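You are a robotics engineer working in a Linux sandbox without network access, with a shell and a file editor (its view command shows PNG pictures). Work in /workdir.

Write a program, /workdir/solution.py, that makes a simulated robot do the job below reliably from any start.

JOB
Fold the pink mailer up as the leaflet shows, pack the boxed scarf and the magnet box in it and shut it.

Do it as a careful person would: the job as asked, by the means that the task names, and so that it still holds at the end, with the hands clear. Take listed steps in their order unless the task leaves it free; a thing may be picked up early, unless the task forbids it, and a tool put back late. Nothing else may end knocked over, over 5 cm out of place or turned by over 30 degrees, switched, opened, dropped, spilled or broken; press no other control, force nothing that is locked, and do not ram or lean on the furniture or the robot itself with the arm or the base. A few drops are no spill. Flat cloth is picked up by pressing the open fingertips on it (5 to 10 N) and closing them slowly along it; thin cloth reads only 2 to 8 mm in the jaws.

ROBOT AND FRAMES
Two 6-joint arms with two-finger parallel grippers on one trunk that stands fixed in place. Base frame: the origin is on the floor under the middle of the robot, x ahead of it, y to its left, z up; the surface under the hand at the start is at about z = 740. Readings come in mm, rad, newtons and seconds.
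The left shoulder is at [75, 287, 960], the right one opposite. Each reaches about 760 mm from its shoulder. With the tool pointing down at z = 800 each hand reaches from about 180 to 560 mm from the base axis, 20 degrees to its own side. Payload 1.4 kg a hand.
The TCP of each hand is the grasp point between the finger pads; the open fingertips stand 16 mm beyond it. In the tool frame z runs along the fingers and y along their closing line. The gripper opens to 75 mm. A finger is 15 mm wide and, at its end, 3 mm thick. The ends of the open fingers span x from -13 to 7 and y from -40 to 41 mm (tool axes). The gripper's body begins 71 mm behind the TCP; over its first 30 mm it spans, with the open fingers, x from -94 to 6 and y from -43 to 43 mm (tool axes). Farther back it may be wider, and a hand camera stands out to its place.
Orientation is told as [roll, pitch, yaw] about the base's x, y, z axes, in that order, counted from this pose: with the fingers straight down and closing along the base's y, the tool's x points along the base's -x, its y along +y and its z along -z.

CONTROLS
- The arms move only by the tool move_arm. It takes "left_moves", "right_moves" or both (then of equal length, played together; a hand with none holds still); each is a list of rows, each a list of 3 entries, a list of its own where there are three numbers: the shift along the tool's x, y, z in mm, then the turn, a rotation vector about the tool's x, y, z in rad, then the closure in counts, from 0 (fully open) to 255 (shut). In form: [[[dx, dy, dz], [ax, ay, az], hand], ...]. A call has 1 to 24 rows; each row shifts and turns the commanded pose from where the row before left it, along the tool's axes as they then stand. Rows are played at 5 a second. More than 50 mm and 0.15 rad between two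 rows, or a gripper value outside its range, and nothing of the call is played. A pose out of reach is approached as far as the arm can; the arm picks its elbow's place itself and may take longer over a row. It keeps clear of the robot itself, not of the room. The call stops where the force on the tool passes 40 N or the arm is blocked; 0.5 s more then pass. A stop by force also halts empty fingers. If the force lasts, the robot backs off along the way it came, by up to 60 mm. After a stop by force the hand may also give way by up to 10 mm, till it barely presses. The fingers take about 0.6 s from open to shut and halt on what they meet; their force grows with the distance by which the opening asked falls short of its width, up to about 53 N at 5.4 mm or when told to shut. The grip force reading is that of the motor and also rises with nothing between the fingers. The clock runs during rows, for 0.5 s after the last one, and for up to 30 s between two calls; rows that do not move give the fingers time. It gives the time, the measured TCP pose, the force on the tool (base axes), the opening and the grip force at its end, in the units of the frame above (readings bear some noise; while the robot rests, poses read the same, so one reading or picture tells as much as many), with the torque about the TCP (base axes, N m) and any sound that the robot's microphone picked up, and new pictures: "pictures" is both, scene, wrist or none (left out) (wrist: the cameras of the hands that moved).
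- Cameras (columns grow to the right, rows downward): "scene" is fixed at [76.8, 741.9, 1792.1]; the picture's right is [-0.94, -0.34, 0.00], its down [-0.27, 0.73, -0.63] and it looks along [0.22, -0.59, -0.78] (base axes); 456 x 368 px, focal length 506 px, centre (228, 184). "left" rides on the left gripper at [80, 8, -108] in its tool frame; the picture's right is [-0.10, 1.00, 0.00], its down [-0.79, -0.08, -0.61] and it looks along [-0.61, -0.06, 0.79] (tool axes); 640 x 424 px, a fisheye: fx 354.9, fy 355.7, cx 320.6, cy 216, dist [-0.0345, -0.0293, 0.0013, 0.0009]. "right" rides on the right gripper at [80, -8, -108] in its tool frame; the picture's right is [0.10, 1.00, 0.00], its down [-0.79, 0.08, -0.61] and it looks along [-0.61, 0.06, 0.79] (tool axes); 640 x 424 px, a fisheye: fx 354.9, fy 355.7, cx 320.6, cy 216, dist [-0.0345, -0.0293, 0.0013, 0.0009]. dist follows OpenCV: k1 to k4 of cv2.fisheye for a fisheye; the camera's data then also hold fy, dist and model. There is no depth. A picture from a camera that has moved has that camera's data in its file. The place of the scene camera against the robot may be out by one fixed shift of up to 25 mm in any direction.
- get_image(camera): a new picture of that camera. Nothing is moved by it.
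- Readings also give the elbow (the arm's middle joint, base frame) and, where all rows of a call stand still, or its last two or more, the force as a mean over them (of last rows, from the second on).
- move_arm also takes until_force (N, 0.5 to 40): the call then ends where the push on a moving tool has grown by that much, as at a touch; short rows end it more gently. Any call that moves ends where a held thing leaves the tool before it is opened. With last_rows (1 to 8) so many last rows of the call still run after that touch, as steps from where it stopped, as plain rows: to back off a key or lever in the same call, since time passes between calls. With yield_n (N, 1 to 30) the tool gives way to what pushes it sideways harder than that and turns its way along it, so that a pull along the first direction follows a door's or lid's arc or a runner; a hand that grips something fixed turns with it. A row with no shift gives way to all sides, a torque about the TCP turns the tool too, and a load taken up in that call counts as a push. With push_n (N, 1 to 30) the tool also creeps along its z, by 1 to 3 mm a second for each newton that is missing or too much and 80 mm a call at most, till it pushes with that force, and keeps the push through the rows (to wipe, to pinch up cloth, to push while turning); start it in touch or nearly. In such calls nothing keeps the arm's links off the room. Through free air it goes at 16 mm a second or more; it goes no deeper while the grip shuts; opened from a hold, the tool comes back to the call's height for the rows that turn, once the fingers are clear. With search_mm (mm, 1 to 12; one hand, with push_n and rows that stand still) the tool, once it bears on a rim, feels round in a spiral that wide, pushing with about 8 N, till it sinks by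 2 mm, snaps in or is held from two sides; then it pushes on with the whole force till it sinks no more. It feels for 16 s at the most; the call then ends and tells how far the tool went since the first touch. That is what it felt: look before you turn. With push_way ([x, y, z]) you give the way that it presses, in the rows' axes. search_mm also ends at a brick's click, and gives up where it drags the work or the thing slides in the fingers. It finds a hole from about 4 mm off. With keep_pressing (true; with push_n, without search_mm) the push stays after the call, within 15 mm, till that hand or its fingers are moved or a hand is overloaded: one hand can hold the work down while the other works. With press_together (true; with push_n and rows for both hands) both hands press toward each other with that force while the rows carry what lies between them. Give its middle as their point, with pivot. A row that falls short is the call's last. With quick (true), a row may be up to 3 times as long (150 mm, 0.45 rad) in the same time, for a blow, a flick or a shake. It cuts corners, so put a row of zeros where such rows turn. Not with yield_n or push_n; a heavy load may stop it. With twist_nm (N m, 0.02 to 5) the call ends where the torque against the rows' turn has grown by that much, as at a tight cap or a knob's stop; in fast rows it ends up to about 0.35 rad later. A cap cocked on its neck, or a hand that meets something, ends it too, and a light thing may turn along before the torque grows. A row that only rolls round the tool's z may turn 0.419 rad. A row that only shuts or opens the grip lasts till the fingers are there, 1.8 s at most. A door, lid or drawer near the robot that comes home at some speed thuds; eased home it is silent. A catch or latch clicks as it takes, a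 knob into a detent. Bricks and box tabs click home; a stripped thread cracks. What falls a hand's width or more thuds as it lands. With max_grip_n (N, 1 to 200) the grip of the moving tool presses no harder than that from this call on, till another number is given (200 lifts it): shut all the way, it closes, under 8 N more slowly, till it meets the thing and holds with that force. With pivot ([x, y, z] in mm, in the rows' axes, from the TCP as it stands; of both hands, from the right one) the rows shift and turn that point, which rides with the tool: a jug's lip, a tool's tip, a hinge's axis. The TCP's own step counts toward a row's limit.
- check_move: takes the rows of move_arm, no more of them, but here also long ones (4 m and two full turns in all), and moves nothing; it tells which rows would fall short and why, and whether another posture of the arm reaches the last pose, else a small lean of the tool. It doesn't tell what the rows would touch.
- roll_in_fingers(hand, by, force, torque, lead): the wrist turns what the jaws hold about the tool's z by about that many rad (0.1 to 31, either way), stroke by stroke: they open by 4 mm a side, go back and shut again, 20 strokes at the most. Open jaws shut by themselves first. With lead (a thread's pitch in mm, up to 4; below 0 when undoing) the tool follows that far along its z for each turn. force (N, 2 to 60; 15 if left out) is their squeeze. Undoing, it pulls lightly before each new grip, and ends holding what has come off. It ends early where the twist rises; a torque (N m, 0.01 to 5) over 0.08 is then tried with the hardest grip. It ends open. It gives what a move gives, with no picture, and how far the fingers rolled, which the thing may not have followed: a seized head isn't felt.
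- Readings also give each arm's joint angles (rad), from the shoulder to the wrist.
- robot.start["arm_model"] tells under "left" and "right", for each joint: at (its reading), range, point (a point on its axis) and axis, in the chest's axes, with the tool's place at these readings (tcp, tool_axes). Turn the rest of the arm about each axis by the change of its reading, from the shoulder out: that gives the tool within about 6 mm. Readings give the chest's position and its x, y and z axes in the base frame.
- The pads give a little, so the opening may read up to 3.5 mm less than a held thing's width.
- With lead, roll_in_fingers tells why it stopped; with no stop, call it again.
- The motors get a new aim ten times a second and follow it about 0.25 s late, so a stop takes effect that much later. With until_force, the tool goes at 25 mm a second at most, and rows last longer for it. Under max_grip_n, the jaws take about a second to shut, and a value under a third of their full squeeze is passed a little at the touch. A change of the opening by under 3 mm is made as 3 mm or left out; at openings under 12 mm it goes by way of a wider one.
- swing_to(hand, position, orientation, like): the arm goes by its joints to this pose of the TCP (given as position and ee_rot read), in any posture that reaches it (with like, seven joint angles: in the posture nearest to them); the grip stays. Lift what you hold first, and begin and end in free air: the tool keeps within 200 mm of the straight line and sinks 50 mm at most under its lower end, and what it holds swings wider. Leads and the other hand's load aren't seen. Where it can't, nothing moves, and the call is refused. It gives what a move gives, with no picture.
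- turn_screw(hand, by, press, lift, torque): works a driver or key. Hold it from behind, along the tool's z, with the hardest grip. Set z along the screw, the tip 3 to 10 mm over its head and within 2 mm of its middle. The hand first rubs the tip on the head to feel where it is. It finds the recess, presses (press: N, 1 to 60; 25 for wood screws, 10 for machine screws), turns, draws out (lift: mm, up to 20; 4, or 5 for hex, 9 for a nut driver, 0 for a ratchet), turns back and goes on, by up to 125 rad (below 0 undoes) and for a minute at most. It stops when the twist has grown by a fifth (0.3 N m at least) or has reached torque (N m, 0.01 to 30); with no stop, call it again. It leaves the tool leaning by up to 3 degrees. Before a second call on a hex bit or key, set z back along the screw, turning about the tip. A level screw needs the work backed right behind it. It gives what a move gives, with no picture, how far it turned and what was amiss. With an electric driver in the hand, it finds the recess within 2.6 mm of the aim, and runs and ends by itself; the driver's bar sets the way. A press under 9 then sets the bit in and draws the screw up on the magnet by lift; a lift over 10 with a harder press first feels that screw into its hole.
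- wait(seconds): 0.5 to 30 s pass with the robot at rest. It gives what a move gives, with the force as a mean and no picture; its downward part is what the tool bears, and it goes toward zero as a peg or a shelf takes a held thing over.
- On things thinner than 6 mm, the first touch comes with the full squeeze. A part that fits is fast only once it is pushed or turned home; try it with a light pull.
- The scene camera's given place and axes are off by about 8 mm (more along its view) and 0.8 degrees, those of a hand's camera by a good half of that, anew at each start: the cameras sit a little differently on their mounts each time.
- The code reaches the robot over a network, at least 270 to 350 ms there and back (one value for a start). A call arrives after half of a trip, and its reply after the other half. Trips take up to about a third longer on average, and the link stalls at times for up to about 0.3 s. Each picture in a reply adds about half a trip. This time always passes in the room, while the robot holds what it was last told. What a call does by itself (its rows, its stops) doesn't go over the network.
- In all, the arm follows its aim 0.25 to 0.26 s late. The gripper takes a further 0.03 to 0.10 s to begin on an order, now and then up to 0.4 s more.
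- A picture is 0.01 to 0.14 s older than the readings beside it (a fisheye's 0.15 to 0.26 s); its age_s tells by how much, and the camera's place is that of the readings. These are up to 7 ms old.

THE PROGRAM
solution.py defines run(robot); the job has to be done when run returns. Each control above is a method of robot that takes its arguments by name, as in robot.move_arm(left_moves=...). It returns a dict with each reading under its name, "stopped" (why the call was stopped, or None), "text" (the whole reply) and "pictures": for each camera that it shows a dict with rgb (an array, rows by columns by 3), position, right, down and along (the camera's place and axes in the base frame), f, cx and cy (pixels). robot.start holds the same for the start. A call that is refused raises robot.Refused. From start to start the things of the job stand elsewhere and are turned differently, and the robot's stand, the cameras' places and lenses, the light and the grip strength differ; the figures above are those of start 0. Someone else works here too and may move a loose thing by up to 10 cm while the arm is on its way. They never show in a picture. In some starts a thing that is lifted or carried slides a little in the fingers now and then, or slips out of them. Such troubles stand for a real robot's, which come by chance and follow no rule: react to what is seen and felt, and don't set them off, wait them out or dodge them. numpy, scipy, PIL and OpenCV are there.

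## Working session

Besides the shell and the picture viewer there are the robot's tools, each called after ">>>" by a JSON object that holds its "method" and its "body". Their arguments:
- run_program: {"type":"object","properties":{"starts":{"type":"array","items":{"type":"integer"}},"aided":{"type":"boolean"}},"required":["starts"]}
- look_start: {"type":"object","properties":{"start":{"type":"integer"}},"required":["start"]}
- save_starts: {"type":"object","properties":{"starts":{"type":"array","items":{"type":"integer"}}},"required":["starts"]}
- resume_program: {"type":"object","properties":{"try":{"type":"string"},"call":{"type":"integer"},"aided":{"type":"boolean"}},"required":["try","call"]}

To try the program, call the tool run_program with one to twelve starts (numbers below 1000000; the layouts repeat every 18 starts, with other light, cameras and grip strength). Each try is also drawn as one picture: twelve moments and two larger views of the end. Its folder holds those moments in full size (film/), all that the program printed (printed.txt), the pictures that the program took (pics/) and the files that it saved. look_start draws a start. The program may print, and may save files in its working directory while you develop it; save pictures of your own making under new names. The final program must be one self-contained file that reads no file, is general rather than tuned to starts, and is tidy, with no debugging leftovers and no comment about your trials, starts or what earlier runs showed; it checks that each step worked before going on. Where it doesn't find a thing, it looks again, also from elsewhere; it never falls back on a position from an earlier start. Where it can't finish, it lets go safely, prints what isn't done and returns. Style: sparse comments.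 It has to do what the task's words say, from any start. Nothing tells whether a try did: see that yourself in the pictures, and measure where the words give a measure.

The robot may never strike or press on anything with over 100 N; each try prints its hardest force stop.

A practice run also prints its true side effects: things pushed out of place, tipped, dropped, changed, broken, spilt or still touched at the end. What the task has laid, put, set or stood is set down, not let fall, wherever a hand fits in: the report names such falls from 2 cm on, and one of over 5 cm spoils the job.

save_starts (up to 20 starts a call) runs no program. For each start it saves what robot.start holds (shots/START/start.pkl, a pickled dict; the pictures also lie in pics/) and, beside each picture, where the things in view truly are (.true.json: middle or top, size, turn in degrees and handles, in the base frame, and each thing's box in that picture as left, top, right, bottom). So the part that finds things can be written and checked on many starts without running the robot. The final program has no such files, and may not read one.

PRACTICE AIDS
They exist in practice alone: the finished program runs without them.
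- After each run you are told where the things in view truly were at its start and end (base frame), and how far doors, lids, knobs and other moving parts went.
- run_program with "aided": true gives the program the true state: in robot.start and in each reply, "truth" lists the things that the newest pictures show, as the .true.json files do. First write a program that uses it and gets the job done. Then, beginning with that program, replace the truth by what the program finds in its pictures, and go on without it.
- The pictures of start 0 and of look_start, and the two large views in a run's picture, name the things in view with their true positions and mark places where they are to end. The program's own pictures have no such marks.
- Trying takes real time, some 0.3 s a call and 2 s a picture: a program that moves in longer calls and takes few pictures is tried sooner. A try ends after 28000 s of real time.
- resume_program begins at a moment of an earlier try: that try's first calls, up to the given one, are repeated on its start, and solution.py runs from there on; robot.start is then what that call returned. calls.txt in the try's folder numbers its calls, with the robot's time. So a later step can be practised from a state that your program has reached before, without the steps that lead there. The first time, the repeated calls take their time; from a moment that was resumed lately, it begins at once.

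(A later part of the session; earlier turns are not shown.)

```bash
cd /workdir; sed -n 1,520p dev/job.py
```

```text
def span(a, b, step):
    return np.linspace(a, b, 1 + max(1, math.ceil(abs(b - a) / step)))


def along(table, t):
    """The columns of a table of rows, interpolated at t on its first column."""
    table = np.array(table, float)
    return [np.interp(t, table[:, 0], column) for column in table.T[1:]]


def wall_axes(end, wall, ear=0):
    """Up a wall (end: -1 front, 1 back), out along its ear, and the ear's inward normal."""
    (c, s), (C, S) = cs(wall), cs(ear)
    inward, side = vec(-end * s, 0, c), vec(0, 1, 0)
    return vec(end * c, 0, s), C * side + S * inward, C * inward - S * side


def ear_point(end, wall, ear, up, out, off=0):
    u, d, n = wall_axes(end, wall, ear)
    return vec(WALL_X * end, EAR_Y, CARD / 2) + up * u + out * d - off * n


def ear_pinch(end, table, wall, camera_up=False, opening=0):
    """The tool on an ear; the table's rows are wall angle, ear angle, slant of the fingers, up and out."""
    ear, slant, up, out = along(table, wall)
    u, d, _ = wall_axes(end, wall, ear)
    c, s = cs(slant)
    return tool(ear_point(end, wall, ear, up, out), -(c * d + s * u), (c * u - s * d) * (1 if camera_up else -1),
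                TIP + [0, max(0, opening / 2 - 2), 0])


BACK_ARC = [(0, 42, -5, 38, 23), (20, 42, 10, 38, 23), (58, 38, 28, 38, 24), (80, 15, 29, 39, 24),
            (100, -15, 29, 39, 24), (130, -24, 29, 39, 24), (158, -35, 29, 39, 24)]
FRONT_LIFT = [(0, 42, 0, 38, 16), (30, 42, 18, 39, 16), (70, 28, 42, 41, 16), (95, 12, 46, 42, 16)]
FRONT_ARC = [(50, 20, 32, 38, 14), (70, 15, 32, 38, 14), (95, -10, 32, 38, 14), (130, -22, 32, 38, 14),
             (165, -38, 32, 37, 14)]
EAR_LIFT = [(6, 0), (14, 1), (24, 5), (32, 9.5), (38, 15)]
SIDE_LIFT = [(6, 0), (14, 0), (34, -2), (48, 2), (58, 8), (70, 16), (82, 27)]
# ear angle, then the tool's ahead, inward and camera bearing
SWEEP = {-1: [(-25, 25, 34, 247), (20, 25, 27, 245), (60, 20, 26, 243), (100, 10, 26, 240), (150, -11, 28, 249)],
         1: [(-50, -2, 28, 208), (20, -2, 30, 232), (50, 13, 36, 240), (100, 25, 42, 243), (150, 35, 44, 246)]}
# the inner fingertip's x, y and z, the tool's ahead and inward lean and the opening
RAISE = [(-13, 199, 7, 27, 38, 0), (-13, 192, 20, 27, 38, 0), (-13, 181, 41, 27, 38, 0), (-13, 163, 63, 27, 38, 14),
         (-13, 141, 79, 27, 36, 40), (-13, 119, 89, 27, 34, 64), (-13, 96, 94, 27, 32, 64), (-13, 76, 91, 27, 32, 64)]
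ROLL = [(-13, 62, 83, 27, 32, 64), (-13, 53, 71, 27, 30, 64), (-13, 50, 57, 27, 24, 62), (-13, 53, 44, 27, 16, 54),
        (-13, 60, 32, 27, 12, 42), (-9, 62, 21, 30, 6, 36), (-6, 65, 13, 31, 0, 30)]
REROLL = [(-13, 100, 94, 27, 32, 75), (-13, 60, 84, 27, 32, 75), (-13, 30, 78, 27, 32, 75), (-13, 35, 60, 27, 25, 64),
          (-13, 42, 44, 27, 16, 54), (-13, 54, 32, 27, 12, 42), *ROLL[-2:]]
PINCH = [(-6, 70, 15, 31, 0, 22), (-6, 74, 19, 31, 0, 17), (-6, 77.5, 24, 31, 0, 13)]
WALL, EAR = {-1: 'front', 1: 'back'}, {-1: 'fear', 1: 'bear'}
POISED = (49, 113)
TUCKING = [POISED, (58, 113), (69, 106)]
LOWER = [(2, -25, 83), (-18, -10, 80), (-32, 0, 70)]
SEARCH = [((-30, 400, 220), 15, 5, 130), ((50, 400, 220), 10, 10, 90), ((30, 330, 230), 6, 0, 180),
          ((-95, 300, 220), 15, 5, 180), ((-30, 470, 200), 15, -5, 130), ((-20, 230, 170), 15, 5, 110)]
ITEMS = {'boxed scarf': (120, 54, 18), 'magnet box': (72, 46, 16)}


def astride(x, y, z, ahead=27, inward=0, opening=0):
    return pose((x, y, z), ahead, inward, 180, TIP - [0, opening / 2, 0])


def flap(name, back, lid, angle):
    """A flap of the lid as a frame: origin on its crease, x along the lid, y outward, z into the box."""
    F = fold({'back': back, 'lid': lid, name: angle})[name]
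    origin = {'wingL': (115.3, WING_Y), 'tuck': (219.7, 0), 'lid': (115.3, 0)}[name]
    return F @ frame(p=[*origin, CARD / 2])


def flap_pinch(F, x, y, slant):
    c, s = cs(slant)
    return F @ tool((x, y, 0), vec(-c, -s, 0), vec(-s, c, 0))


def corners(size, grow=0):
    return vec(*[(x, y, z) for x in (-.5, .5) for y in (-.5, .5) for z in (-1, 0)]) * (vec(*size) + grow) + UP * grow / 2


def forked(point, side):
    return pose(point, 12, 27, 90, TIP + [0, side, 0])


def carrying(x, y, z):
    return pose((x, y, z), 4, 12, 90)


class Job(Rig):
    def __init__(self, robot):
        super().__init__(robot)
        self.lead = self.left
        self.carrier = {}
        self.gripped = None

    def survey(self):
        self.locate()
        self.calibrate()
        self.square(nearer_only=True)
        self.lead = self.right if self.mailer[1, 3] > 5 else self.left

    def calibrate(self):
        over = pose((-30, 110, 110), 10, 15, 180)
        shots = {arm: [] for arm in self.arms}
        for opening in (75, 0):
            self.go({arm: [over] for arm in self.arms}, opening=opening, still=4)
            for arm in self.arms:
                shots[arm].append((self.picture(arm), arm.opening))
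        for arm in self.arms:
            arm.lens = find_lens(arm.s, shots[arm])
        for arm in self.arms:
            self.see(arm)

    def park(self, *arms):
        self.go({arm: [pose((-50, 220, 130), 10, 20, 150)] for arm in arms}, still=1)
        for arm in arms:
            arm.resync()

    def inspect(self, arm, *mishaps):
        """Look at the whole mailer from above one side; failing that, from elsewhere and for any fold."""
        for k, (point, camera) in enumerate((((0, 190, 120), 170), ((-40, 210, 170), 160), ((-70, 150, 190), 185))):
            if k == 2:
                self.locate()
            arm.go(pose(point, 5, 30, camera), still=1)
            arm.resync()
            if self.look(arm, *mishaps):
                return
            self.doubt(20)
        raise Trouble('the mailer is not to be seen')

    def doubt(self, degrees):
        self.spread, self.drift = {c: max(spread, degrees) for c, spread in self.spread.items()}, 40

    def take_stock(self):
        for arm in (self.lead, self.lead.other):
            self.inspect(arm)
            self.park(arm)

    def withdraw(self):
        """Set down what is carried, let go and bring both hands clear."""
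        for arm in self.arms:
            if arm.load:
                for _ in range(2):
                    arm.press(4, rows=20)
            arm.load = []
            arm.set_grip(arm.opening + 16, rows=3, max_grip_n=200)
        for arm in sorted(self.arms, key=lambda arm: -arm.tip()[2]):
            if arm.tip()[2] < 100:
                arm.rise(12)
            back = shifted(arm.aim, -arm.aim[:3, 2] * np.clip(110 - arm.tip()[2], 20, 90))
            self.play({arm: [(T, arm.grip) for T in between(arm.aim, back, 15)]})
            self.park(arm)

    def hold(self, arm, x, y, ahead, inward, camera, force=20, short=0):
        """Press the floor down; short keeps the wrist in front of the upright lid on the way there."""
        def at(z, short=0):
            return pose((x - short, y, z), ahead, inward, camera)
        arm.go(shifted(at(105, short), (-15, 40, 0)), at(80, short), at(20, short), at(20), opening=0, still=2)
        self.see(arm)
        arm.settle(at(9), tries=1, near=2)
        for less in (0, 3, 6):
            arm.press(5, rows=4)
            if arm.press(force - less, rows=6, keep_pressing=True):
                return
        raise Trouble('the mailer could not be held down')

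    def unhold(self, arm):
        arm.rise(20)
        T = arm.pose()
        arm.go(shifted(T, (-10, 10, 70)), shifted(T, (-25, 90, 95)))
        self.park(arm)

    def pry(self, arm, x, edge, lift, ahead, preload, opening, **expected):
        """Lift a flap off the table by the friction of one finger pad on its cut edge; lift has rows of up, inward."""
        def at(gap, z):
            return pose((x, edge + gap, z), ahead, 7, 188, vec(7, opening / 2, 14.5))
        arm.go(at(25, 85), at(16, 60), at(14, 20), opening=opening, still=2)
        self.see(arm)
        arm.settle(at(8, 10), near=2)
        arm.go(at(7, 3), step=5)
        arm.press(7, rows=7)
        self.note(arm, 'down', False)
        arm.press(3, by=(0, apply(at(-preload, 0), TIP)[1] - arm.tip()[1], 0), rows=6)
        self.note(arm, 'preloaded', False)
        inward, top = self.mailer[:3, 1] * -arm.s, lift[-1][0]
        path = [shifted(arm.aim, inward * along(lift, up)[0] + UP * up) for up in span(6, top, 3.5)]
        self.play({arm: [(T, arm.grip) for T in path + path[-1:]]})
        self.note(arm, 'pried')
        arm.sag = np.zeros(6)
        arm.go(at(14, top + 2), still=1)
        arm.level(0)
        arm.expect(**expected)
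        self.look(arm)

    def pry_ear(self, arm, end):
        for preload in (15, 21, 27, 21):
            if arm.angle(EAR[end]) > 10:
                return
            self.pry(arm, end * 80, 134.5, EAR_LIFT, 18 if end > 0 else 5, preload, 75, **{EAR[end]: (12, 9)})
        if arm.angle(EAR[end]) < 10:
            raise Trouble('an ear would not lift off the table')

    def scoop_ear(self, arm, end, at):
        """Pinch an ear of a wall that lies flat, one finger sliding in under it."""
        self.pry_ear(arm, end)
        T = at(0, 36)
        arm.go(shifted(T, (0, 62, 40)), opening=36)
        arm.settle(shifted(T, (0, 45, -3)), 1)
        self.look(arm)
        low = UP * (4 - apply(T, TIP + [0, 16, 0])[2])
        arm.settle(shifted(T, low + (0, 36, 0)), 1)
        arm.go(shifted(T, low + (0, 12, 0)), shifted(T, (0, -2, -1)), step=8, still=1)
        arm.go(*[at(0, o) for o in (29, 22, 15, 8)], opening=(29, 22, 15, 8), still=1)
        arm.set_grip(0, rows=4, max_grip_n=25)
        self.note(arm, 'grip')

    def pinch_ear(self, arm, T):
        arm.go(shifted(T, -T[:3, 2] * 70), opening=34)
        arm.settle(shifted(T, -T[:3, 2] * 45), 1)
        self.look(arm)
        arm.go(T, step=10, still=1)
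        arm.set_grip(0, rows=4, max_grip_n=200)
        self.note(arm, 'grip')

    def turn(self, arm, at, *stops):
        """Carry the pinched ear round through these wall angles; False as soon as the fingers are empty."""
        for a, b in zip(stops, stops[1:]):
            if arm.opening > 1:
                arm.go(*[at(t) for t in span(a, b, 4)[1:]], still=1)
                self.note(arm, f'turn {b}', False)
        return arm.opening > 1

    def let_go(self, arm, end, wall, ear):
        """wall, ear: the angles that they should spring back to."""
        held, T, self.drift = arm.opening > 1, arm.pose(), 15
        arm.set_grip(26, max_grip_n=200)
        arm.go(shifted(T, -T[:3, 2] * 50 + (0, 10, 5)), still=1)
        arm.expect(**{WALL[end]: (wall, 10) if held else (40, 25), EAR[end]: (ear, 10 if held else 20)})
        self.look(arm)
        arm.go(shifted(T, -T[:3, 2] * 70 + (-15, 35, 20)))

    def push_blank(self, end, x):
        """Both hands push on the side panels' edges at this end till the mailer's middle is at x, square."""
        def at(gap, z):
            return pose((end * (49.7 + gap), 186, z), 0, 33, 90)
        self.go({arm: [shifted(at(12, 70), (0, 25, 0)), at(12, 16)] for arm in self.arms}, opening=0, still=2)
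        for arm in self.arms:
            self.look(arm)
            arm.settle(at(12, 5), tries=1, near=2)
        goal = frame(p=[x, self.mailer[1, 3], TABLE])
        way = {arm: goal @ arm.own(at(1.5, 0)) for arm in self.arms}
        self.press({arm: np.zeros(3) for arm in self.arms}, 2, rows=4)
        for gain in (1, 1.2):
            by = {arm: (apply(way[arm], TIP) - apply(arm.in_base(), TIP)) * [gain, 0, 0] for arm in self.arms}
            self.press(by, 2, rows=3 + int(max(abs(b[0]) for b in by.values()) / 8))
        self.press({arm: vec(end * 16, 0, 0) for arm in self.arms}, 1, rows=3)
        self.mailer = goal
        for arm in self.arms:
            arm.rise(15)
        self.go({arm: [shifted(at(15, 70), (0, 25, 0))] for arm in self.arms}, still=1)
        for arm in self.arms:
            self.look(arm)

    def square(self, slack=12, nearer_only=False):
        x, yaw = self.mailer[0, 3], math.degrees(math.asin(self.mailer[1, 0]))
        ahead = 186 * abs(cs(yaw)[1])
        if x > WORK_X + slack or abs(yaw) > slack / 2.4:
            self.push_blank(1, min(WORK_X, x - ahead))
        if self.mailer[0, 3] < WORK_X - slack and not nearer_only:
            self.push_blank(-1, WORK_X)

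    def back_wall(self):
        """Fold the wall far past upright and keep it there a while, so that it stays up."""
        def at(wall, opening=0):
            tilt, yaw = along([(60, 0, 0), (80, 2, 0), (105, 2, 0), (125, 0, 4), (155, 0, 12)], wall)
            return frame(rz(yaw) @ rx(tilt), UP * 1.5 * tilt) @ ear_pinch(1, BACK_ARC, wall, False, opening)
        arm = self.lead
        for _ in range(4):
            self.park(arm)
            self.hold(arm.other, -8, 42, 18, 20, 90)
            start = self.angles['back'] if self.angles['back'] > 20 else 0
            if start:
                self.pinch_ear(arm, at(start))
            else:
                self.scoop_ear(arm, 1, at)
            if self.turn(arm, at, start, max(start, 40), max(start, 65)):
                arm.set_grip(0, max_grip_n=200)
            held = self.turn(arm, at, max(start, 65), 92)
            self.unhold(arm.other)
            if held:
                self.mailer = frame(p=[WORK_X, self.mailer[1, 3], TABLE])
                arm.go(at(100), step=10)
            if self.turn(arm, at, 100, 140, 162):
                self.robot.wait(seconds=10)
            self.turn(arm, at, 162, 97)
            arm.expect(wing=(-10, 12), tuck=(5, 12), front=(2, 5))
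            arm.other.expect(bear=(-15, 10))
            self.let_go(arm, 1, 89, -10)
            self.park(*self.arms)
            self.square()
            if self.angles['back'] > 68:
                return
        raise Trouble('the back wall would not stay up')

    def front_wall(self):
        """Lift the wall with one grip on its ear, then fold it far past upright with another."""
        def lifting(wall, opening=0):
            return ear_pinch(-1, FRONT_LIFT, wall, True, opening)

        def over(wall):
            return ear_pinch(-1, FRONT_ARC, wall)
        arm = self.lead
        self.hold(arm.other, 14, 52, 5, 25, 76, short=58)
        for _ in range(6):
            if self.angles['front'] < 22:
                self.scoop_ear(arm, -1, lifting)
                self.turn(arm, lifting, 0, 60, 96, 65)
                self.let_go(arm, -1, 40, 15)
            else:
                start = max(self.angles['front'], 50)
                arm.go(pose((-90, 170, 110), 10, 35, 150))
                self.pinch_ear(arm, over(start))
                if self.turn(arm, over, start, 120, 157):
                    self.robot.wait(seconds=10)
                self.turn(arm, over, 157, 97)
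                arm.other.expect(fear=(-20, 10))
                self.let_go(arm, -1, 89, -10)
            if self.angles['front'] > 72:
                self.park(arm)
                self.unhold(arm.other)
                return self.square(slack=14)
        raise Trouble('the front wall would not stay up')

    def hold_floor(self, arm):
        self.hold(arm, -14, 51, 9, 23, 91)

    def sweep_ear(self, arm, end, last, higher):
        """Wipe an ear round with the shut fingers; half way there the wall's lean is read again."""
        def at(angle):
            wall = self.angles[WALL[end]]
            lean = np.interp(angle, (0, 35, 70, 100, 160), (wall, max(wall, 84), halfway, halfway, halfway - 7))
            return pose(ear_point(end, lean, angle, 20.5 + 1.5 * end + higher, 32, 4.5), *along(SWEEP[end], angle))
        first, halfway = min(arm.angle(EAR[end]), 20) - 30, min(self.angles[WALL[end]] + 7, 86)
        wide = shifted(at(first), (end * 8, 42, 8))
        arm.go(pose((end * 25, 190, 110), 5, 28, 240), shifted(wide, (0, 20, 55)), wide, opening=0, still=2)
        self.look(arm)
        arm.settle(shifted(at(first), (end * 6, 26, 0)), tries=1, near=3)
        arm.go(*[at(t) for t in span(first, 70, 10)], step=12, still=2)
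        arm.expect(**{EAR[end]: (max(arm.angle(EAR[end]), 70), 10), WALL[end]: (halfway, 6)})
        if self.look(arm):
            halfway = min(self.angles[WALL[end]], 86)
        arm.go(*[at(t) for t in span(70, last, 10)], step=12, still=1)
        if last > 150:
            arm.settle(at(last), near=2.5)
            self.robot.wait(seconds=4)
        self.note(arm, 'swept')
        arm.go(*[at(a) for a in span(last, 60, 14)[1:]])
        arm.go(shifted(at(60), (0, 45, 30)), shifted(at(60), (-10 * end, 65, 75)))
        arm.expect(**{EAR[end]: (70, 27), WALL[end]: (halfway - 7, 10)})

    def nudge(self, arm, end, again):
        """Push a wall upright from outside, the back one by the lid's wing."""
        def at(angle):
            if end < 0:
                return pose(ear_point(-1, angle, 0, 42, -12, 4.5), 22, 25, 245)
            F = fold({**self.angles, 'back': angle, 'wingL': arm.angle('wing')})
            return pose(apply(F['wingL'], [176, 113, -3]), -3, 42, 95)
        wall = min(self.angles[WALL[end]], 80)
        first = wall - 10 if end > 0 else wall - 22
        behind = shifted(at(first), ((end > 0) * (14 + 7 * again), 0, 0))
        arm.go(pose((0, 200, 140), 5, 30, 170), shifted(behind, (0, 55, 35)), behind, opening=0, still=1)
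        arm.go(*[at(a) for a in span(first, 97, 6)], step=10, still=1 + 20 * again)
        self.note(arm, 'nudged', False)
        last = min(wall, 68)
        arm.go(*[at(a) for a in span(97, last, 6)], shifted(at(last), (0, 55, 35)), step=15)
        arm.expect(**{WALL[end]: (min(wall + 14, 87), 9)})

    def fold_ears(self, arm, square=85, upright=False):
        """Get one side's ears in at right angles and, if asked, the front and back walls upright again."""
        swept, nudged = [], []
        for tries in range(16):
            self.inspect(arm)
            ears = [end for end in EAR if arm.angle(EAR[end]) < square - swept.count(end)]
            if ears:
                walls = [end for end in ears[:1] if self.angles[WALL[end]] < 76 - tries / 2]
            elif upright and not arm.other.latched:
                walls = [end for end in WALL if end not in nudged or self.angles[WALL[end]] < 84 - tries / 2]
            else:
                walls = [end for end in WALL if upright and self.angles[WALL[end]] < 79]
            walls = [end for end in walls if nudged.count(end) < 2]
            if walls:
                self.nudge(arm, walls[0], nudged.count(walls[0]))
                nudged.append(walls[0])
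            elif ears:
                end = ears[0]
                lightly = arm.angle(EAR[end]) > 60 and end not in swept
                self.sweep_ear(arm, end, 135 if lightly else 160, min(2.5 * swept.count(end), 7))
                swept, nudged = swept + [end], [other for other in nudged if other != end]
            else:
                return
        raise Trouble('the ears would not stay folded in')

    def first_ears(self):
        self.hold_floor(self.lead.other)
        self.fold_ears(self.lead)
        self.park(self.lead)
        self.unhold(self.lead.other)

    def first_side(self):
        self.hold_floor(self.lead)
        self.fold_side(self.lead.other)
        self.unhold(self.lead)
        self.lead.expect(fear=(82, 14))

    def second_side(self):
        self.hold_wall(self.lead.other)
        self.fold_side(self.lead)
        self.lean_lid(self.lead)
        self.leave_wall(self.lead.other)
        self.take_stock()

    def lift_side(self, arm):
        for preload in (21, 25, 21, 29, 25, 18, 29, 25, 0):
            if 2 * arm.angle('outer') + arm.angle('top') + arm.angle('inner') > 6:
                return
            if preload:
                self.pry(arm, -6, 214.7, SIDE_LIFT, 22, preload, 56, outer=(0, 2), top=(9, 7), inner=(0, 2))
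        raise Trouble('a side would not lift off the table')

    def follow(self, arm, rows, step=10):
        arm.go(*[astride(*row) for row in rows], opening=[row[-1] for row in rows], step=step, still=1)
        self.note(arm, 'roll', False)

    def raise_side(self, arm):
        """One finger slides under the side and pushes it up against the ears."""
        for square in (85, 89, 91, 91):
            self.fold_ears(arm, square, upright=True)
            self.lift_side(arm)
            arm.go(astride(-13, 238, 60, 27, 25), astride(-13, 232, 16, 27, 38), opening=0, still=2)
            self.look(arm)
            arm.settle(astride(-13, 224, 7, 27, 38), 1)
            self.follow(arm, RAISE)
            arm.expect(outer=(85, 7), top=(33, 9), inner=(6, 4))
            self.look(arm, dict(outer=55, top=65), dict(outer=16, top=75), dict(outer=0, top=10))
            if arm.angle('outer') > 68:
                return
            arm.go(shifted(arm.pose(), (-10, 35, 55)), step=15)
            arm.expect(outer=(arm.angle('outer') * .4, 12), top=(arm.angle('top') * .5, 14), inner=(2, 4))
        raise Trouble('a side wall would not rise')

    def fold_side(self, arm):
        """Roll the inner wall over the ears, start its tabs in their slots and press them home from the ridge."""
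        for tries in range(6):
            if arm.latched:
                return
            if arm.angle('inner') < 35:
                self.raise_side(arm)
                self.follow(arm, ROLL)
            else:
                if tries != 1 and not arm.other.latched:
                    self.true_walls(arm)
                self.follow(arm, REROLL)
            self.start_tabs(arm)
            arm.expect(outer=(90, 1), top=(78, 4), inner=(102, 4), fear=(90, 1), bear=(90, 1))
            self.over_ridge(arm, -28, 82, 17, 5, 2, dict(outer=52, top=45, inner=68))
            if arm.angle('outer') > 75:
                for force in (5, 11, 17, 22):
                    arm.press(force, rows=5 if force < 9 else 3)
                    self.note(arm, f'ridge {force}', False)
                arm.rise(18)
            if self.heard.count('click') > 1:
                arm.latched, self.heard = True, ''
                arm.expect(top=(86, 3), inner=(94, 3), front=(89, 2), back=(89, 2))
        if not arm.latched:
            raise Trouble('a side wall did not latch')

    def true_walls(self, arm):
        """A leaning front or back wall holds its ear in the inner wall's way."""
        self.spread.update(front=8, back=8)
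        for end in WALL:
            self.inspect(arm)
            self.nudge(arm, end, 1)
        self.inspect(arm)

    def start_tabs(self, arm):
        """A light pinch brings the tabs over their slots, and sliding down the wall draws them in."""
        self.follow(arm, PINCH, 2)
        arm.set_grip(0, rows=5, max_grip_n=16)
        self.note(arm, 'pinched', False)
        if 6 < arm.opening < 12:
            self.mailer = self.mailer @ frame(p=(0, arm.s * (arm.tip()[1] - 84.7), 0))
            for force in (12, 20, 26):
                if 'click' not in self.heard and arm.tip()[2] > 7:
                    arm.press(force, rows=5)
                    self.note(arm, f'slid {force}', False)
        self.leave_wall(arm)
        self.drift = 8

    def over_ridge(self, arm, x, y, ahead, inward, opening, *mishaps):
        def at(z):
            return pose((x, y, z), ahead, inward, 180)
        arm.go(at(82), opening=opening, still=2)
        self.look(arm, *mishaps)
        arm.settle(at(72))

    def take_wall(self, arm, z, x=-12, ahead=27):
        def at(z):
            return astride(x, 84.7, z, ahead)
        for _ in range(3):
            arm.go(at(84), opening=34, still=2)
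            self.look(arm)
            arm.settle(at(76), 1)
            arm.go(at(z), step=15, still=1)
            arm.set_grip(0, rows=4, max_grip_n=200)
            self.note(arm, 'wall held')
            if 6 < arm.opening < 14:
                return
            self.leave_wall(arm)
        raise Trouble('a side wall could not be gripped')
```

```bash
cd /workdir; sed -n 520,930p dev/job.py
```

```text
    def hold_wall(self, arm):
        """Hold the box down by a finished side wall."""
        self.take_wall(arm, 32)
        for force in (6, 12):
            arm.press(force, rows=3)
        arm.press(17, rows=3, keep_pressing=True)
        self.note(arm, 'holding', False)

    def leave_wall(self, arm):
        arm.set_grip(28, rows=3, max_grip_n=200)
        arm.rise(24)
        T = arm.pose()
        arm.go(shifted(T, (-8, 0, 80 - apply(T, TIP)[2])), step=15, still=1)

    def lean_lid(self, arm):
        """Bend the lid back, to make room for the wrists over the box."""
        def at(lid):
            return pose(apply(flap('lid', 86, 0, lid), (80, 58, 3)), 46, 12, 170)
        arm.go(*[at(a) for a in span(25, -44, 6)], opening=0, step=12, still=3)
        self.note(arm, 'lid leant')
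        arm.go(at(-15), at(20), astride(-12, 85, 90, 31))
        arm.expect(lid=(-17, 9), back=(86, 3))

    def find(self, arm, name, around, reach, hidden_ends=0):
        """The top of an item within reach of a point of the base frame, or None."""
        view = self.picture(arm)
        hidden = gripper_mask(view, arm.lens, arm.opening)
        U, edges = spot(view, arm.in_base() @ arm.lens, hidden, ITEMS[name], around, reach)
        edges = edges[hidden_ends:]
        shows = edges.mean() + edges[0] > .45 or (len(edges) == 4 and edges[0] > -.1 and edges[1] > .35)
        return U if shows and abs(U[2, 3] - around[2]) < 12 + reach / 20 else None

    def search(self, name):
        for arm in self.arms if name == 'boxed scarf' else self.arms[::-1]:
            for point, ahead, inward, camera in SEARCH:
                arm.go(pose(point, ahead, inward, camera), opening=75, still=2)
                U = self.find(arm, name, apply(self.mailer, (50, 330 * arm.s, ITEMS[name][2])), 230)
                if U is not None:
                    return U
            self.park(arm)
        raise Trouble(f'the {name} is nowhere to be seen')

    def over_item(self, arm, name, U, up, out=0):
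        """The tool across an item whose top is at U, its fingertips so far above the item's bottom."""
        V = arm.own(inv(self.mailer) @ U)
        bearing = (math.degrees(math.atan2(V[1, 0], V[0, 0])) - 35) % 180 + 35
        return frame(rz(bearing - 90), V[:3, 3]) @ carrying(0, out, up - ITEMS[name][2])

    def holds(self, arm, name):
        return abs(arm.opening - ITEMS[name][1]) < 5

    def grasp(self, arm, name, U, opening, lift):
        arm.settle(self.over_item(arm, name, U, 30), 1, opening=opening)
        arm.go(self.over_item(arm, name, U, 4), step=9, still=2)
        arm.set_grip(0, rows=4, max_grip_n=30)
        self.note(arm, 'gripped')
        if self.holds(arm, name):
            self.gripped = self.picture(arm)
            arm.go(self.over_item(arm, name, U, 4 + lift), step=10, still=1)
        if self.holds(arm, name):
            self.carrier[name] = arm
            self.mind_load(arm, name)
            return True
        arm.set_grip(opening, max_grip_n=200)
        arm.rise(70)
        return False

    def mind_load(self, arm, name):
        """See how the item sits in the fingers; False if it is gone or has slid too far to be placed."""
        if not self.holds(arm, name):
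            return False
        length, width, height = ITEMS[name]
        view, top = self.picture(arm), inv(pose((0, 0, 4 - height), 0, 12, 90))
        move = slippage(self.gripped, view, arm.lens, gripper_mask(view, arm.lens, arm.opening), top, ITEMS[name])
        arm.load = [apply(top @ move, corners((width, length + 5, height), 5))]
        arm.slip = top @ move @ inv(top)
        self.note(arm, f'load {move[:3, 3]} {move[2, 1]:.2f}', False)
        return abs(move[1, 3]) < 26 and abs(move[2, 1]) < .2

    def pick(self, name):
        """Take an item off the table, following it if it is moved; gives the arm, or None."""
        U = self.search(name)
        arm = self.left if apply(inv(self.mailer), U[:3, 3])[1] > 0 else self.right
        for up, out in ((105, 25), (44, 0), (44, 0), (44, 0), (44, 0)):
            arm.settle(self.over_item(arm, name, U, up, out), 1, near=4, opening=75)
            before, U = U, self.find(arm, name, vec(*U[:2, 3], TABLE + ITEMS[name][2]), 130)
            if U is None:
                arm.rise(70)
                return None
            if not out and np.linalg.norm(U[:2, 3] - before[:2, 3]) < 9:
                break
        return arm if self.grasp(arm, name, U, 75, 16) else None

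    def carry(self, arm, name):
        """Bring the item over the box; False if it does not stay in the fingers well enough."""
        arm.go(shifted(arm.pose(), (0, max(215 - arm.tip()[1], 0), 0)), carrying(4, 215, 22), carrying(4, 200, 92), still=1)
        if not self.mind_load(arm, name):
            return False
        arm.go(*[carrying(4, y, 92) @ inv(arm.slip) for y in (190, 0)], still=2)
        if not self.mind_load(arm, name):
            return False
        if not self.look(arm):
            self.inspect(arm.other)
            self.park(arm.other)
        arm.settle(carrying(4, 0, 84) @ inv(arm.slip), 1)
        return True

    def lower(self, arm, name, level):
        """Lower the item into the box; whether it came to bear on this level."""
        T = carrying(4, 0, level + 10) @ inv(arm.slip)
        arm.go(T, step=14, still=1)
        arm.press(4, rows=5)
        self.note(arm, 'down')
        return self.holds(arm, name) and arm.tip()[2] < apply(T, TIP)[2] + 4

    def put_back(self, arm, name):
        """Set the item down beside the box, to be taken afresh."""
        x, y, _ = arm.tip()
        if y < 170:
            arm.rise(12)
            arm.go(carrying(x, y, 120), carrying(4, 215, 120), step=20)
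        arm.go(carrying(4, 235, 50), step=20, still=1)
        for _ in range(2):
            arm.press(7, rows=10)
        self.note(arm, 'put back')
        del self.carrier[name]

    def release(self, arm, name):
        arm.set_grip(ITEMS[name][1] + 7, rows=3, max_grip_n=200)
        arm.load = []
        arm.rise(12)
        arm.go(shifted(arm.pose(), (0, 0, max(90 - arm.tip()[2], 0))), step=15)

    def find_inside(self, arm, name, level):
        arm.go(carrying(0, -5, 108), opening=75, still=2)
        self.look(arm)
        length, _, height = ITEMS[name]
        return self.find(arm, name, apply(self.mailer, (4, 0, level + height)), 50, hidden_ends=int(length > 100))

    def lies_clear(self, name, U, slack):
        """Whether the item leaves room for the lid's wings and its tuck flap."""
        return (abs(apply(inv(self.mailer) @ U, corners(ITEMS[name]))[:, :2] - (4, 0)) < vec(39, 66.5) + slack).all()

    def pack(self, name, level):
        landed = False
        for tries in range(7):
            arm = self.carrier.get(name)
            U = self.find_inside(arm, name, level) if arm else None
            done = landed if U is None else self.lies_clear(name, U, tries)
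            if arm and (done or U is None):
                arm.go(carrying(0, 150, 110))
                self.park(arm)
            if done:
                return
            if U is None:
                arm = self.pick(name)
            elif not self.grasp(arm, name, U, ITEMS[name][1] + 14, 7):
                arm = None
            landed = bool(arm) and (U is not None or self.carry(arm, name)) and self.lower(arm, name, level)
            if arm:
                if not landed and self.holds(arm, name):
                    self.put_back(arm, name)
                self.release(arm, name)
        raise Trouble(f'the {name} could not be packed')

    def pack_scarf(self):
        x, y = self.mailer[:2, 3]
        if abs(y) > 62 or x > LID_X + 22 or abs(self.mailer[1, 0]) > .14:
            arm = self.slide(np.clip(y, -50, 50))
            self.leave_wall(arm)
            self.inspect(arm)
            self.park(arm)
        self.pack('boxed scarf', CARD)

    def pack_magnets(self):
        self.pack('magnet box', CARD + ITEMS['boxed scarf'][2])

    def slide(self, y):
        """Slide the box by one wall to where both hands reach it and let it settle flat; gives the arm that holds it."""
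        arm = self.left if self.mailer[1, 3] > 0 else self.right
        here, self.mailer = self.mailer, frame(p=[LID_X, y, TABLE])
        self.park(arm.other)
        path, self.mailer = between(here, self.mailer, 70), here
        self.steady(arm)
        for self.mailer in path:
            arm.go(astride(-32, 85, 46, 37), step=12)
        arm.settle(astride(-32, 85, 46, 37), 1)
        arm.set_grip(18, rows=4)
        arm.set_grip(0, rows=4)
        self.note(arm, 'slid', False)
        self.drift = 15
        return arm

    def steady(self, arm):
        """Grip a side wall at its front end, clear of the lid's wing."""
        arm.go(astride(-45, 135, 105, 33))
        self.take_wall(arm, 46, -32, 37)

    def start_wing(self, arm):
        """Pinch the wing and give it a first fold, bringing the lid upright on the way."""
        def at(lid, wing):
            return flap_pinch(flap('wingL', 89, lid, wing), 62, 30, 48)

        def first(share=0, away=0):
            now, upright = vec(self.angles['lid'], arm.angle('wing')), vec(-4, max(arm.angle('wing'), 0))
            R = at(-4, max(arm.angle('wing'), -5))[:3, :3]
            return frame(R, at(*now + share * (upright - now))[:3, 3] - R[:, 2] * away)
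        arm.go(first(0, 75), first(0, 50), opening=50, still=2)
        self.look(arm)
        arm.go(first(), step=12, still=1)
        arm.go(*[first(t) for t in np.linspace(0, 1, 9)], opening=np.linspace(24, 0, 9), still=2, max_grip_n=25)
        self.note(arm, 'clamped')
        arm.go(*[at(-4, wing) for wing in span(max(arm.angle('wing'), 0), 80, 6)], still=1)
        self.note(arm, 'wing')
        arm.go(*[at(-4, wing) for wing in span(80, 42, 8)], still=1)
        T = at(-4, 42)
        arm.set_grip(30, max_grip_n=200)
        arm.go(shifted(T, -T[:3, 2] * 55), step=15, still=1)
        arm.expect(wing=(40, 12), lid=(-3, 7))
        self.look(arm, dict(wing=0))

    def crease_wing(self, arm, last):
        """Swing the wing in with the near finger and squeeze it flat against the lid, which the far finger backs."""
        def at(wing, away=0):
            c, s = cs(wing)
            opening = 32 * s + np.interp(wing, (100, 170), (14, 2))
            inward = np.interp(wing, (45, 90, 170), (0, 8, 2))
            T = tool((68, WING_Y + 32 * c - inward + away, 32 * s + 1), vec(-cs(56)[0], -cs(56)[1], 0), vec(-1, 1, 0),
                     TIP - [0, opening / 2, 0])
            return flap('lid', 89, 0, self.angles['lid']) @ T, opening

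        def swing(*wings, **how):
            poses, openings = zip(*map(at, wings))
            arm.go(*poses, opening=openings, **how)
        first = min(arm.angle('wing'), 80)
        arm.go(at(first, 65)[0], at(first, 40)[0], opening=at(first)[1], still=2)
        self.look(arm)
        arm.settle(at(first, 22)[0], 1)
        swing(*span(first, 100, 8), step=10, still=1)
        self.note(arm, 'creased 100')
        swing(*span(100, last, 8), step=10, still=2)
        self.note(arm, 'creased 170')
        self.robot.wait(seconds=4)
        swing(*span(last, 122, 12))
        arm.go(at(90, 22)[0], at(90, 60)[0], opening=at(90)[1], step=12, still=1)
        arm.expect(wing=(92, 12), lid=(self.angles['lid'], 6))
        self.inspect(arm, dict(wing=first))

    def fold_wing(self, arm):
        self.inspect(arm)
        for last in (163, 168, 170, 170, 170):
            if arm.angle('wing') < 28:
                self.start_wing(arm)
            if 28 <= arm.angle('wing') < 87:
                self.crease_wing(arm, last)
        if arm.angle('wing') < 87:
            raise Trouble('a wing of the lid would not stay folded')

    def fold_flaps(self):
        self.lead = arm = self.slide(0)
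        self.fold_wing(arm.other)
        self.steady(arm.other)
        self.leave_wall(arm)
        self.fold_wing(arm)
        self.fold_tuck(arm)
        self.park(arm)
        self.leave_wall(arm.other)

    def fold_tuck(self, arm):
        """Pinch the tuck flap and give it a light fold: it has to stay springy to hold the lid shut."""
        def at(lid, tuck):
            return flap_pinch(flap('tuck', 89, lid, tuck), 28, 44, 52)
        for _ in range(4):
            if self.angles['tuck'] > 38:
                return
            T = at(self.angles['lid'], self.angles['tuck'])
            arm.go(shifted(T, -T[:3, 2] * 55), opening=50, still=2)
            self.look(arm)
            lid, first = self.angles['lid'], self.angles['tuck']
            arm.go(at(lid, first), step=12, still=1)
            arm.set_grip(0, rows=4, max_grip_n=200)
            self.note(arm, 'tuck held', False)
            arm.go(*[at(np.interp(t, (first + 20, 95), (lid, -14)), t) for t in span(first, 95, 6)], still=2)
            self.note(arm, 'tuck')
            arm.go(*[at(np.interp(t, (50, 95), (0, -14)), t) for t in span(95, 50, 6)], still=1)
            T = at(0, 50)
            arm.set_grip(36)
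            arm.go(shifted(T, -T[:3, 2] * 55), step=15, still=1)
            arm.expect(tuck=(48, 12), lid=(-3, 7))
            self.look(arm, dict(tuck=5))
        raise Trouble('the tuck flap would not fold')

    def hold_ridge(self, arm):
        """Press the box down by the outer edge of a side wall, where the lid and its wing pass clear."""
        arm.go(pose((-18, 150, 100), 16, 24, 180), opening=6)
        self.over_ridge(arm, -8, 89, 16, 24, 6)
        for force in (5, 11, 17):
            arm.press(force, rows=5 if force < 9 else 3)
        arm.press(22, rows=4, keep_pressing=True)
        self.note(arm, 'ridge')

    def leave_ridge(self, arm):
        arm.rise(20)
        arm.go(shifted(arm.pose(), (-15, 50, 25)))
        self.park(arm)

    def tuck_in(self, arm):
        """The near finger pushes the tuck flap in while the far one brings the lid down; False if they miss it."""
        def fork(lid, tuck, off=(0, 0, 0)):
            """The pose and the opening that put one fingertip on the flap and the other on the lid."""
            P = apply(flap('tuck', 89, lid, tuck), (np.interp(lid, (15, 44, 56, 69), (30, 41, 40, 27)), -32, -1.5))
            L = flap('lid', 89, 0, lid)
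            opening = np.clip((apply(inv(L), P)[2] + 1.5) / -(L[:3, 2] @ forked(P, 0)[:3, 1]), 30, 72)
            return forked(P + off, -opening / 2), opening

        def bring(A, B, off):
            poses, openings = zip(*[fork(*k, off) for k in np.linspace(A, B, 6)])
            arm.go(*poses, opening=openings, step=6)
            if B[0] > 30:
                arm.settle(poses[-1], 2, near=2)
            self.note(arm, f'fork {B[0]:.0f} {B[1]:.0f} off {arm.tip() - apply(poses[-1], TIP)}', B[0] > 50)
        T, opening = fork(self.angles['lid'], self.angles['tuck'], (0, 0, 25))
        arm.go(shifted(T, (0, 130, 25)), shifted(T, (0, 50, 0)), opening=opening, still=2)
        self.look(arm)
        lid, first, off = self.angles['lid'], self.angles['tuck'], np.zeros(3)
        arm.go(T)
        arm.settle(fork(lid, first, (0, 0, 7))[0], 1)
        path = [(lid, first), *[(lid + 14, max(first, 76))] * int(lid < 25), (44, 90), POISED]
        for A, B in zip(path, path[1:]):
            bring(A, B, off)
        for _ in range(3):
            arm.expect(lid=(POISED[0] + 4, 6), tuck=(POISED[1] - 2, 10))
            self.drift, mailer = 8, self.mailer
            self.look(arm.other, dict(lid=-3, tuck=70), margin=18)
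            self.mailer, short = mailer, sum(POISED) - self.angles['lid'] - self.angles['tuck']
            if self.angles['lid'] < 25:
                arm.go(shifted(arm.pose(), (-45, 0, 10)), shifted(arm.pose(), (-45, 150, 30)))
                return False
            if short < 3:
                break
            off[0] = min(off[0] + short / 3, 9)
            bring(POISED, POISED, off)
        for A, B in zip(TUCKING, TUCKING[1:]):
            bring(A, B, off)
        return True

    def press_lid(self, arm, force):
        """The far finger takes the lid the rest of the way down and keeps it there a while."""
        arm.go(*[forked(point, 32) for point in LOWER], opening=64, step=6, still=1)
        self.note(arm, 'lowered')
        arm.press(force, rows=8)
        self.note(arm, 'home')
        self.robot.wait(seconds=10)
        arm.rise(20)
        arm.go(forked((-40, 20, 125), 32), forked((-40, 70, 140), 32), still=1)

    def shut(self):
        arm = self.lead
        for force in (10, 14, 14, 18, 18):
            self.hold_ridge(arm.other)
            ajar = self.angles['lid'] > 62
            if ajar:
                arm.go(forked((2, 70, 140), 32), forked((2, -25, 115), 32), opening=64)
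            if ajar or self.tuck_in(arm):
                self.press_lid(arm, force)
            self.park(arm)
            self.leave_ridge(arm.other)
            self.robot.wait(seconds=5)
            arm.expect(lid=(86, 8), tuck=(90, 8), back=(89, 3), front=(89, 3))
            self.inspect(arm, *[dict(lid=lid, tuck=tuck) for lid, tuck in ((72, 95), (48, 55), (20, 60), (-5, 62))])
            self.park(arm)
            if self.angles['lid'] > 82:
                return
        raise Trouble('the lid would not stay shut')

    def steps(self):
        return {'find the mailer': self.survey,
                'raise the back wall': self.back_wall,
                'raise the front wall': self.front_wall,
                'fold the ears in': self.first_ears,
                'roll up one side': self.first_side,
                'roll up the other side': self.second_side,
                'pack the boxed scarf': self.pack_scarf,
                'pack the magnet box': self.pack_magnets,
                'fold the wings and the tuck flap': self.fold_flaps,
                'shut the lid': self.shut}

    def attempt(self, name, step):
        """Do a step; after trouble let go, look at things afresh and begin it again."""
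        mishaps = (Trouble, self.robot.Refused, ValueError, cv2.error)
        offsets = [arm.offset for arm in self.arms]
        for again in range(3):
            try:
                if again:
                    self.left.offset, self.right.offset = offsets
                    self.doubt(10)
                    self.take_stock()
                step()
                return True
            except mishaps as trouble:
                print(f'Trying to {name}: {trouble}')
            try:
                self.withdraw()
            except mishaps as trouble:
                print(f'Bringing the hands clear: {trouble}')
        return False
```

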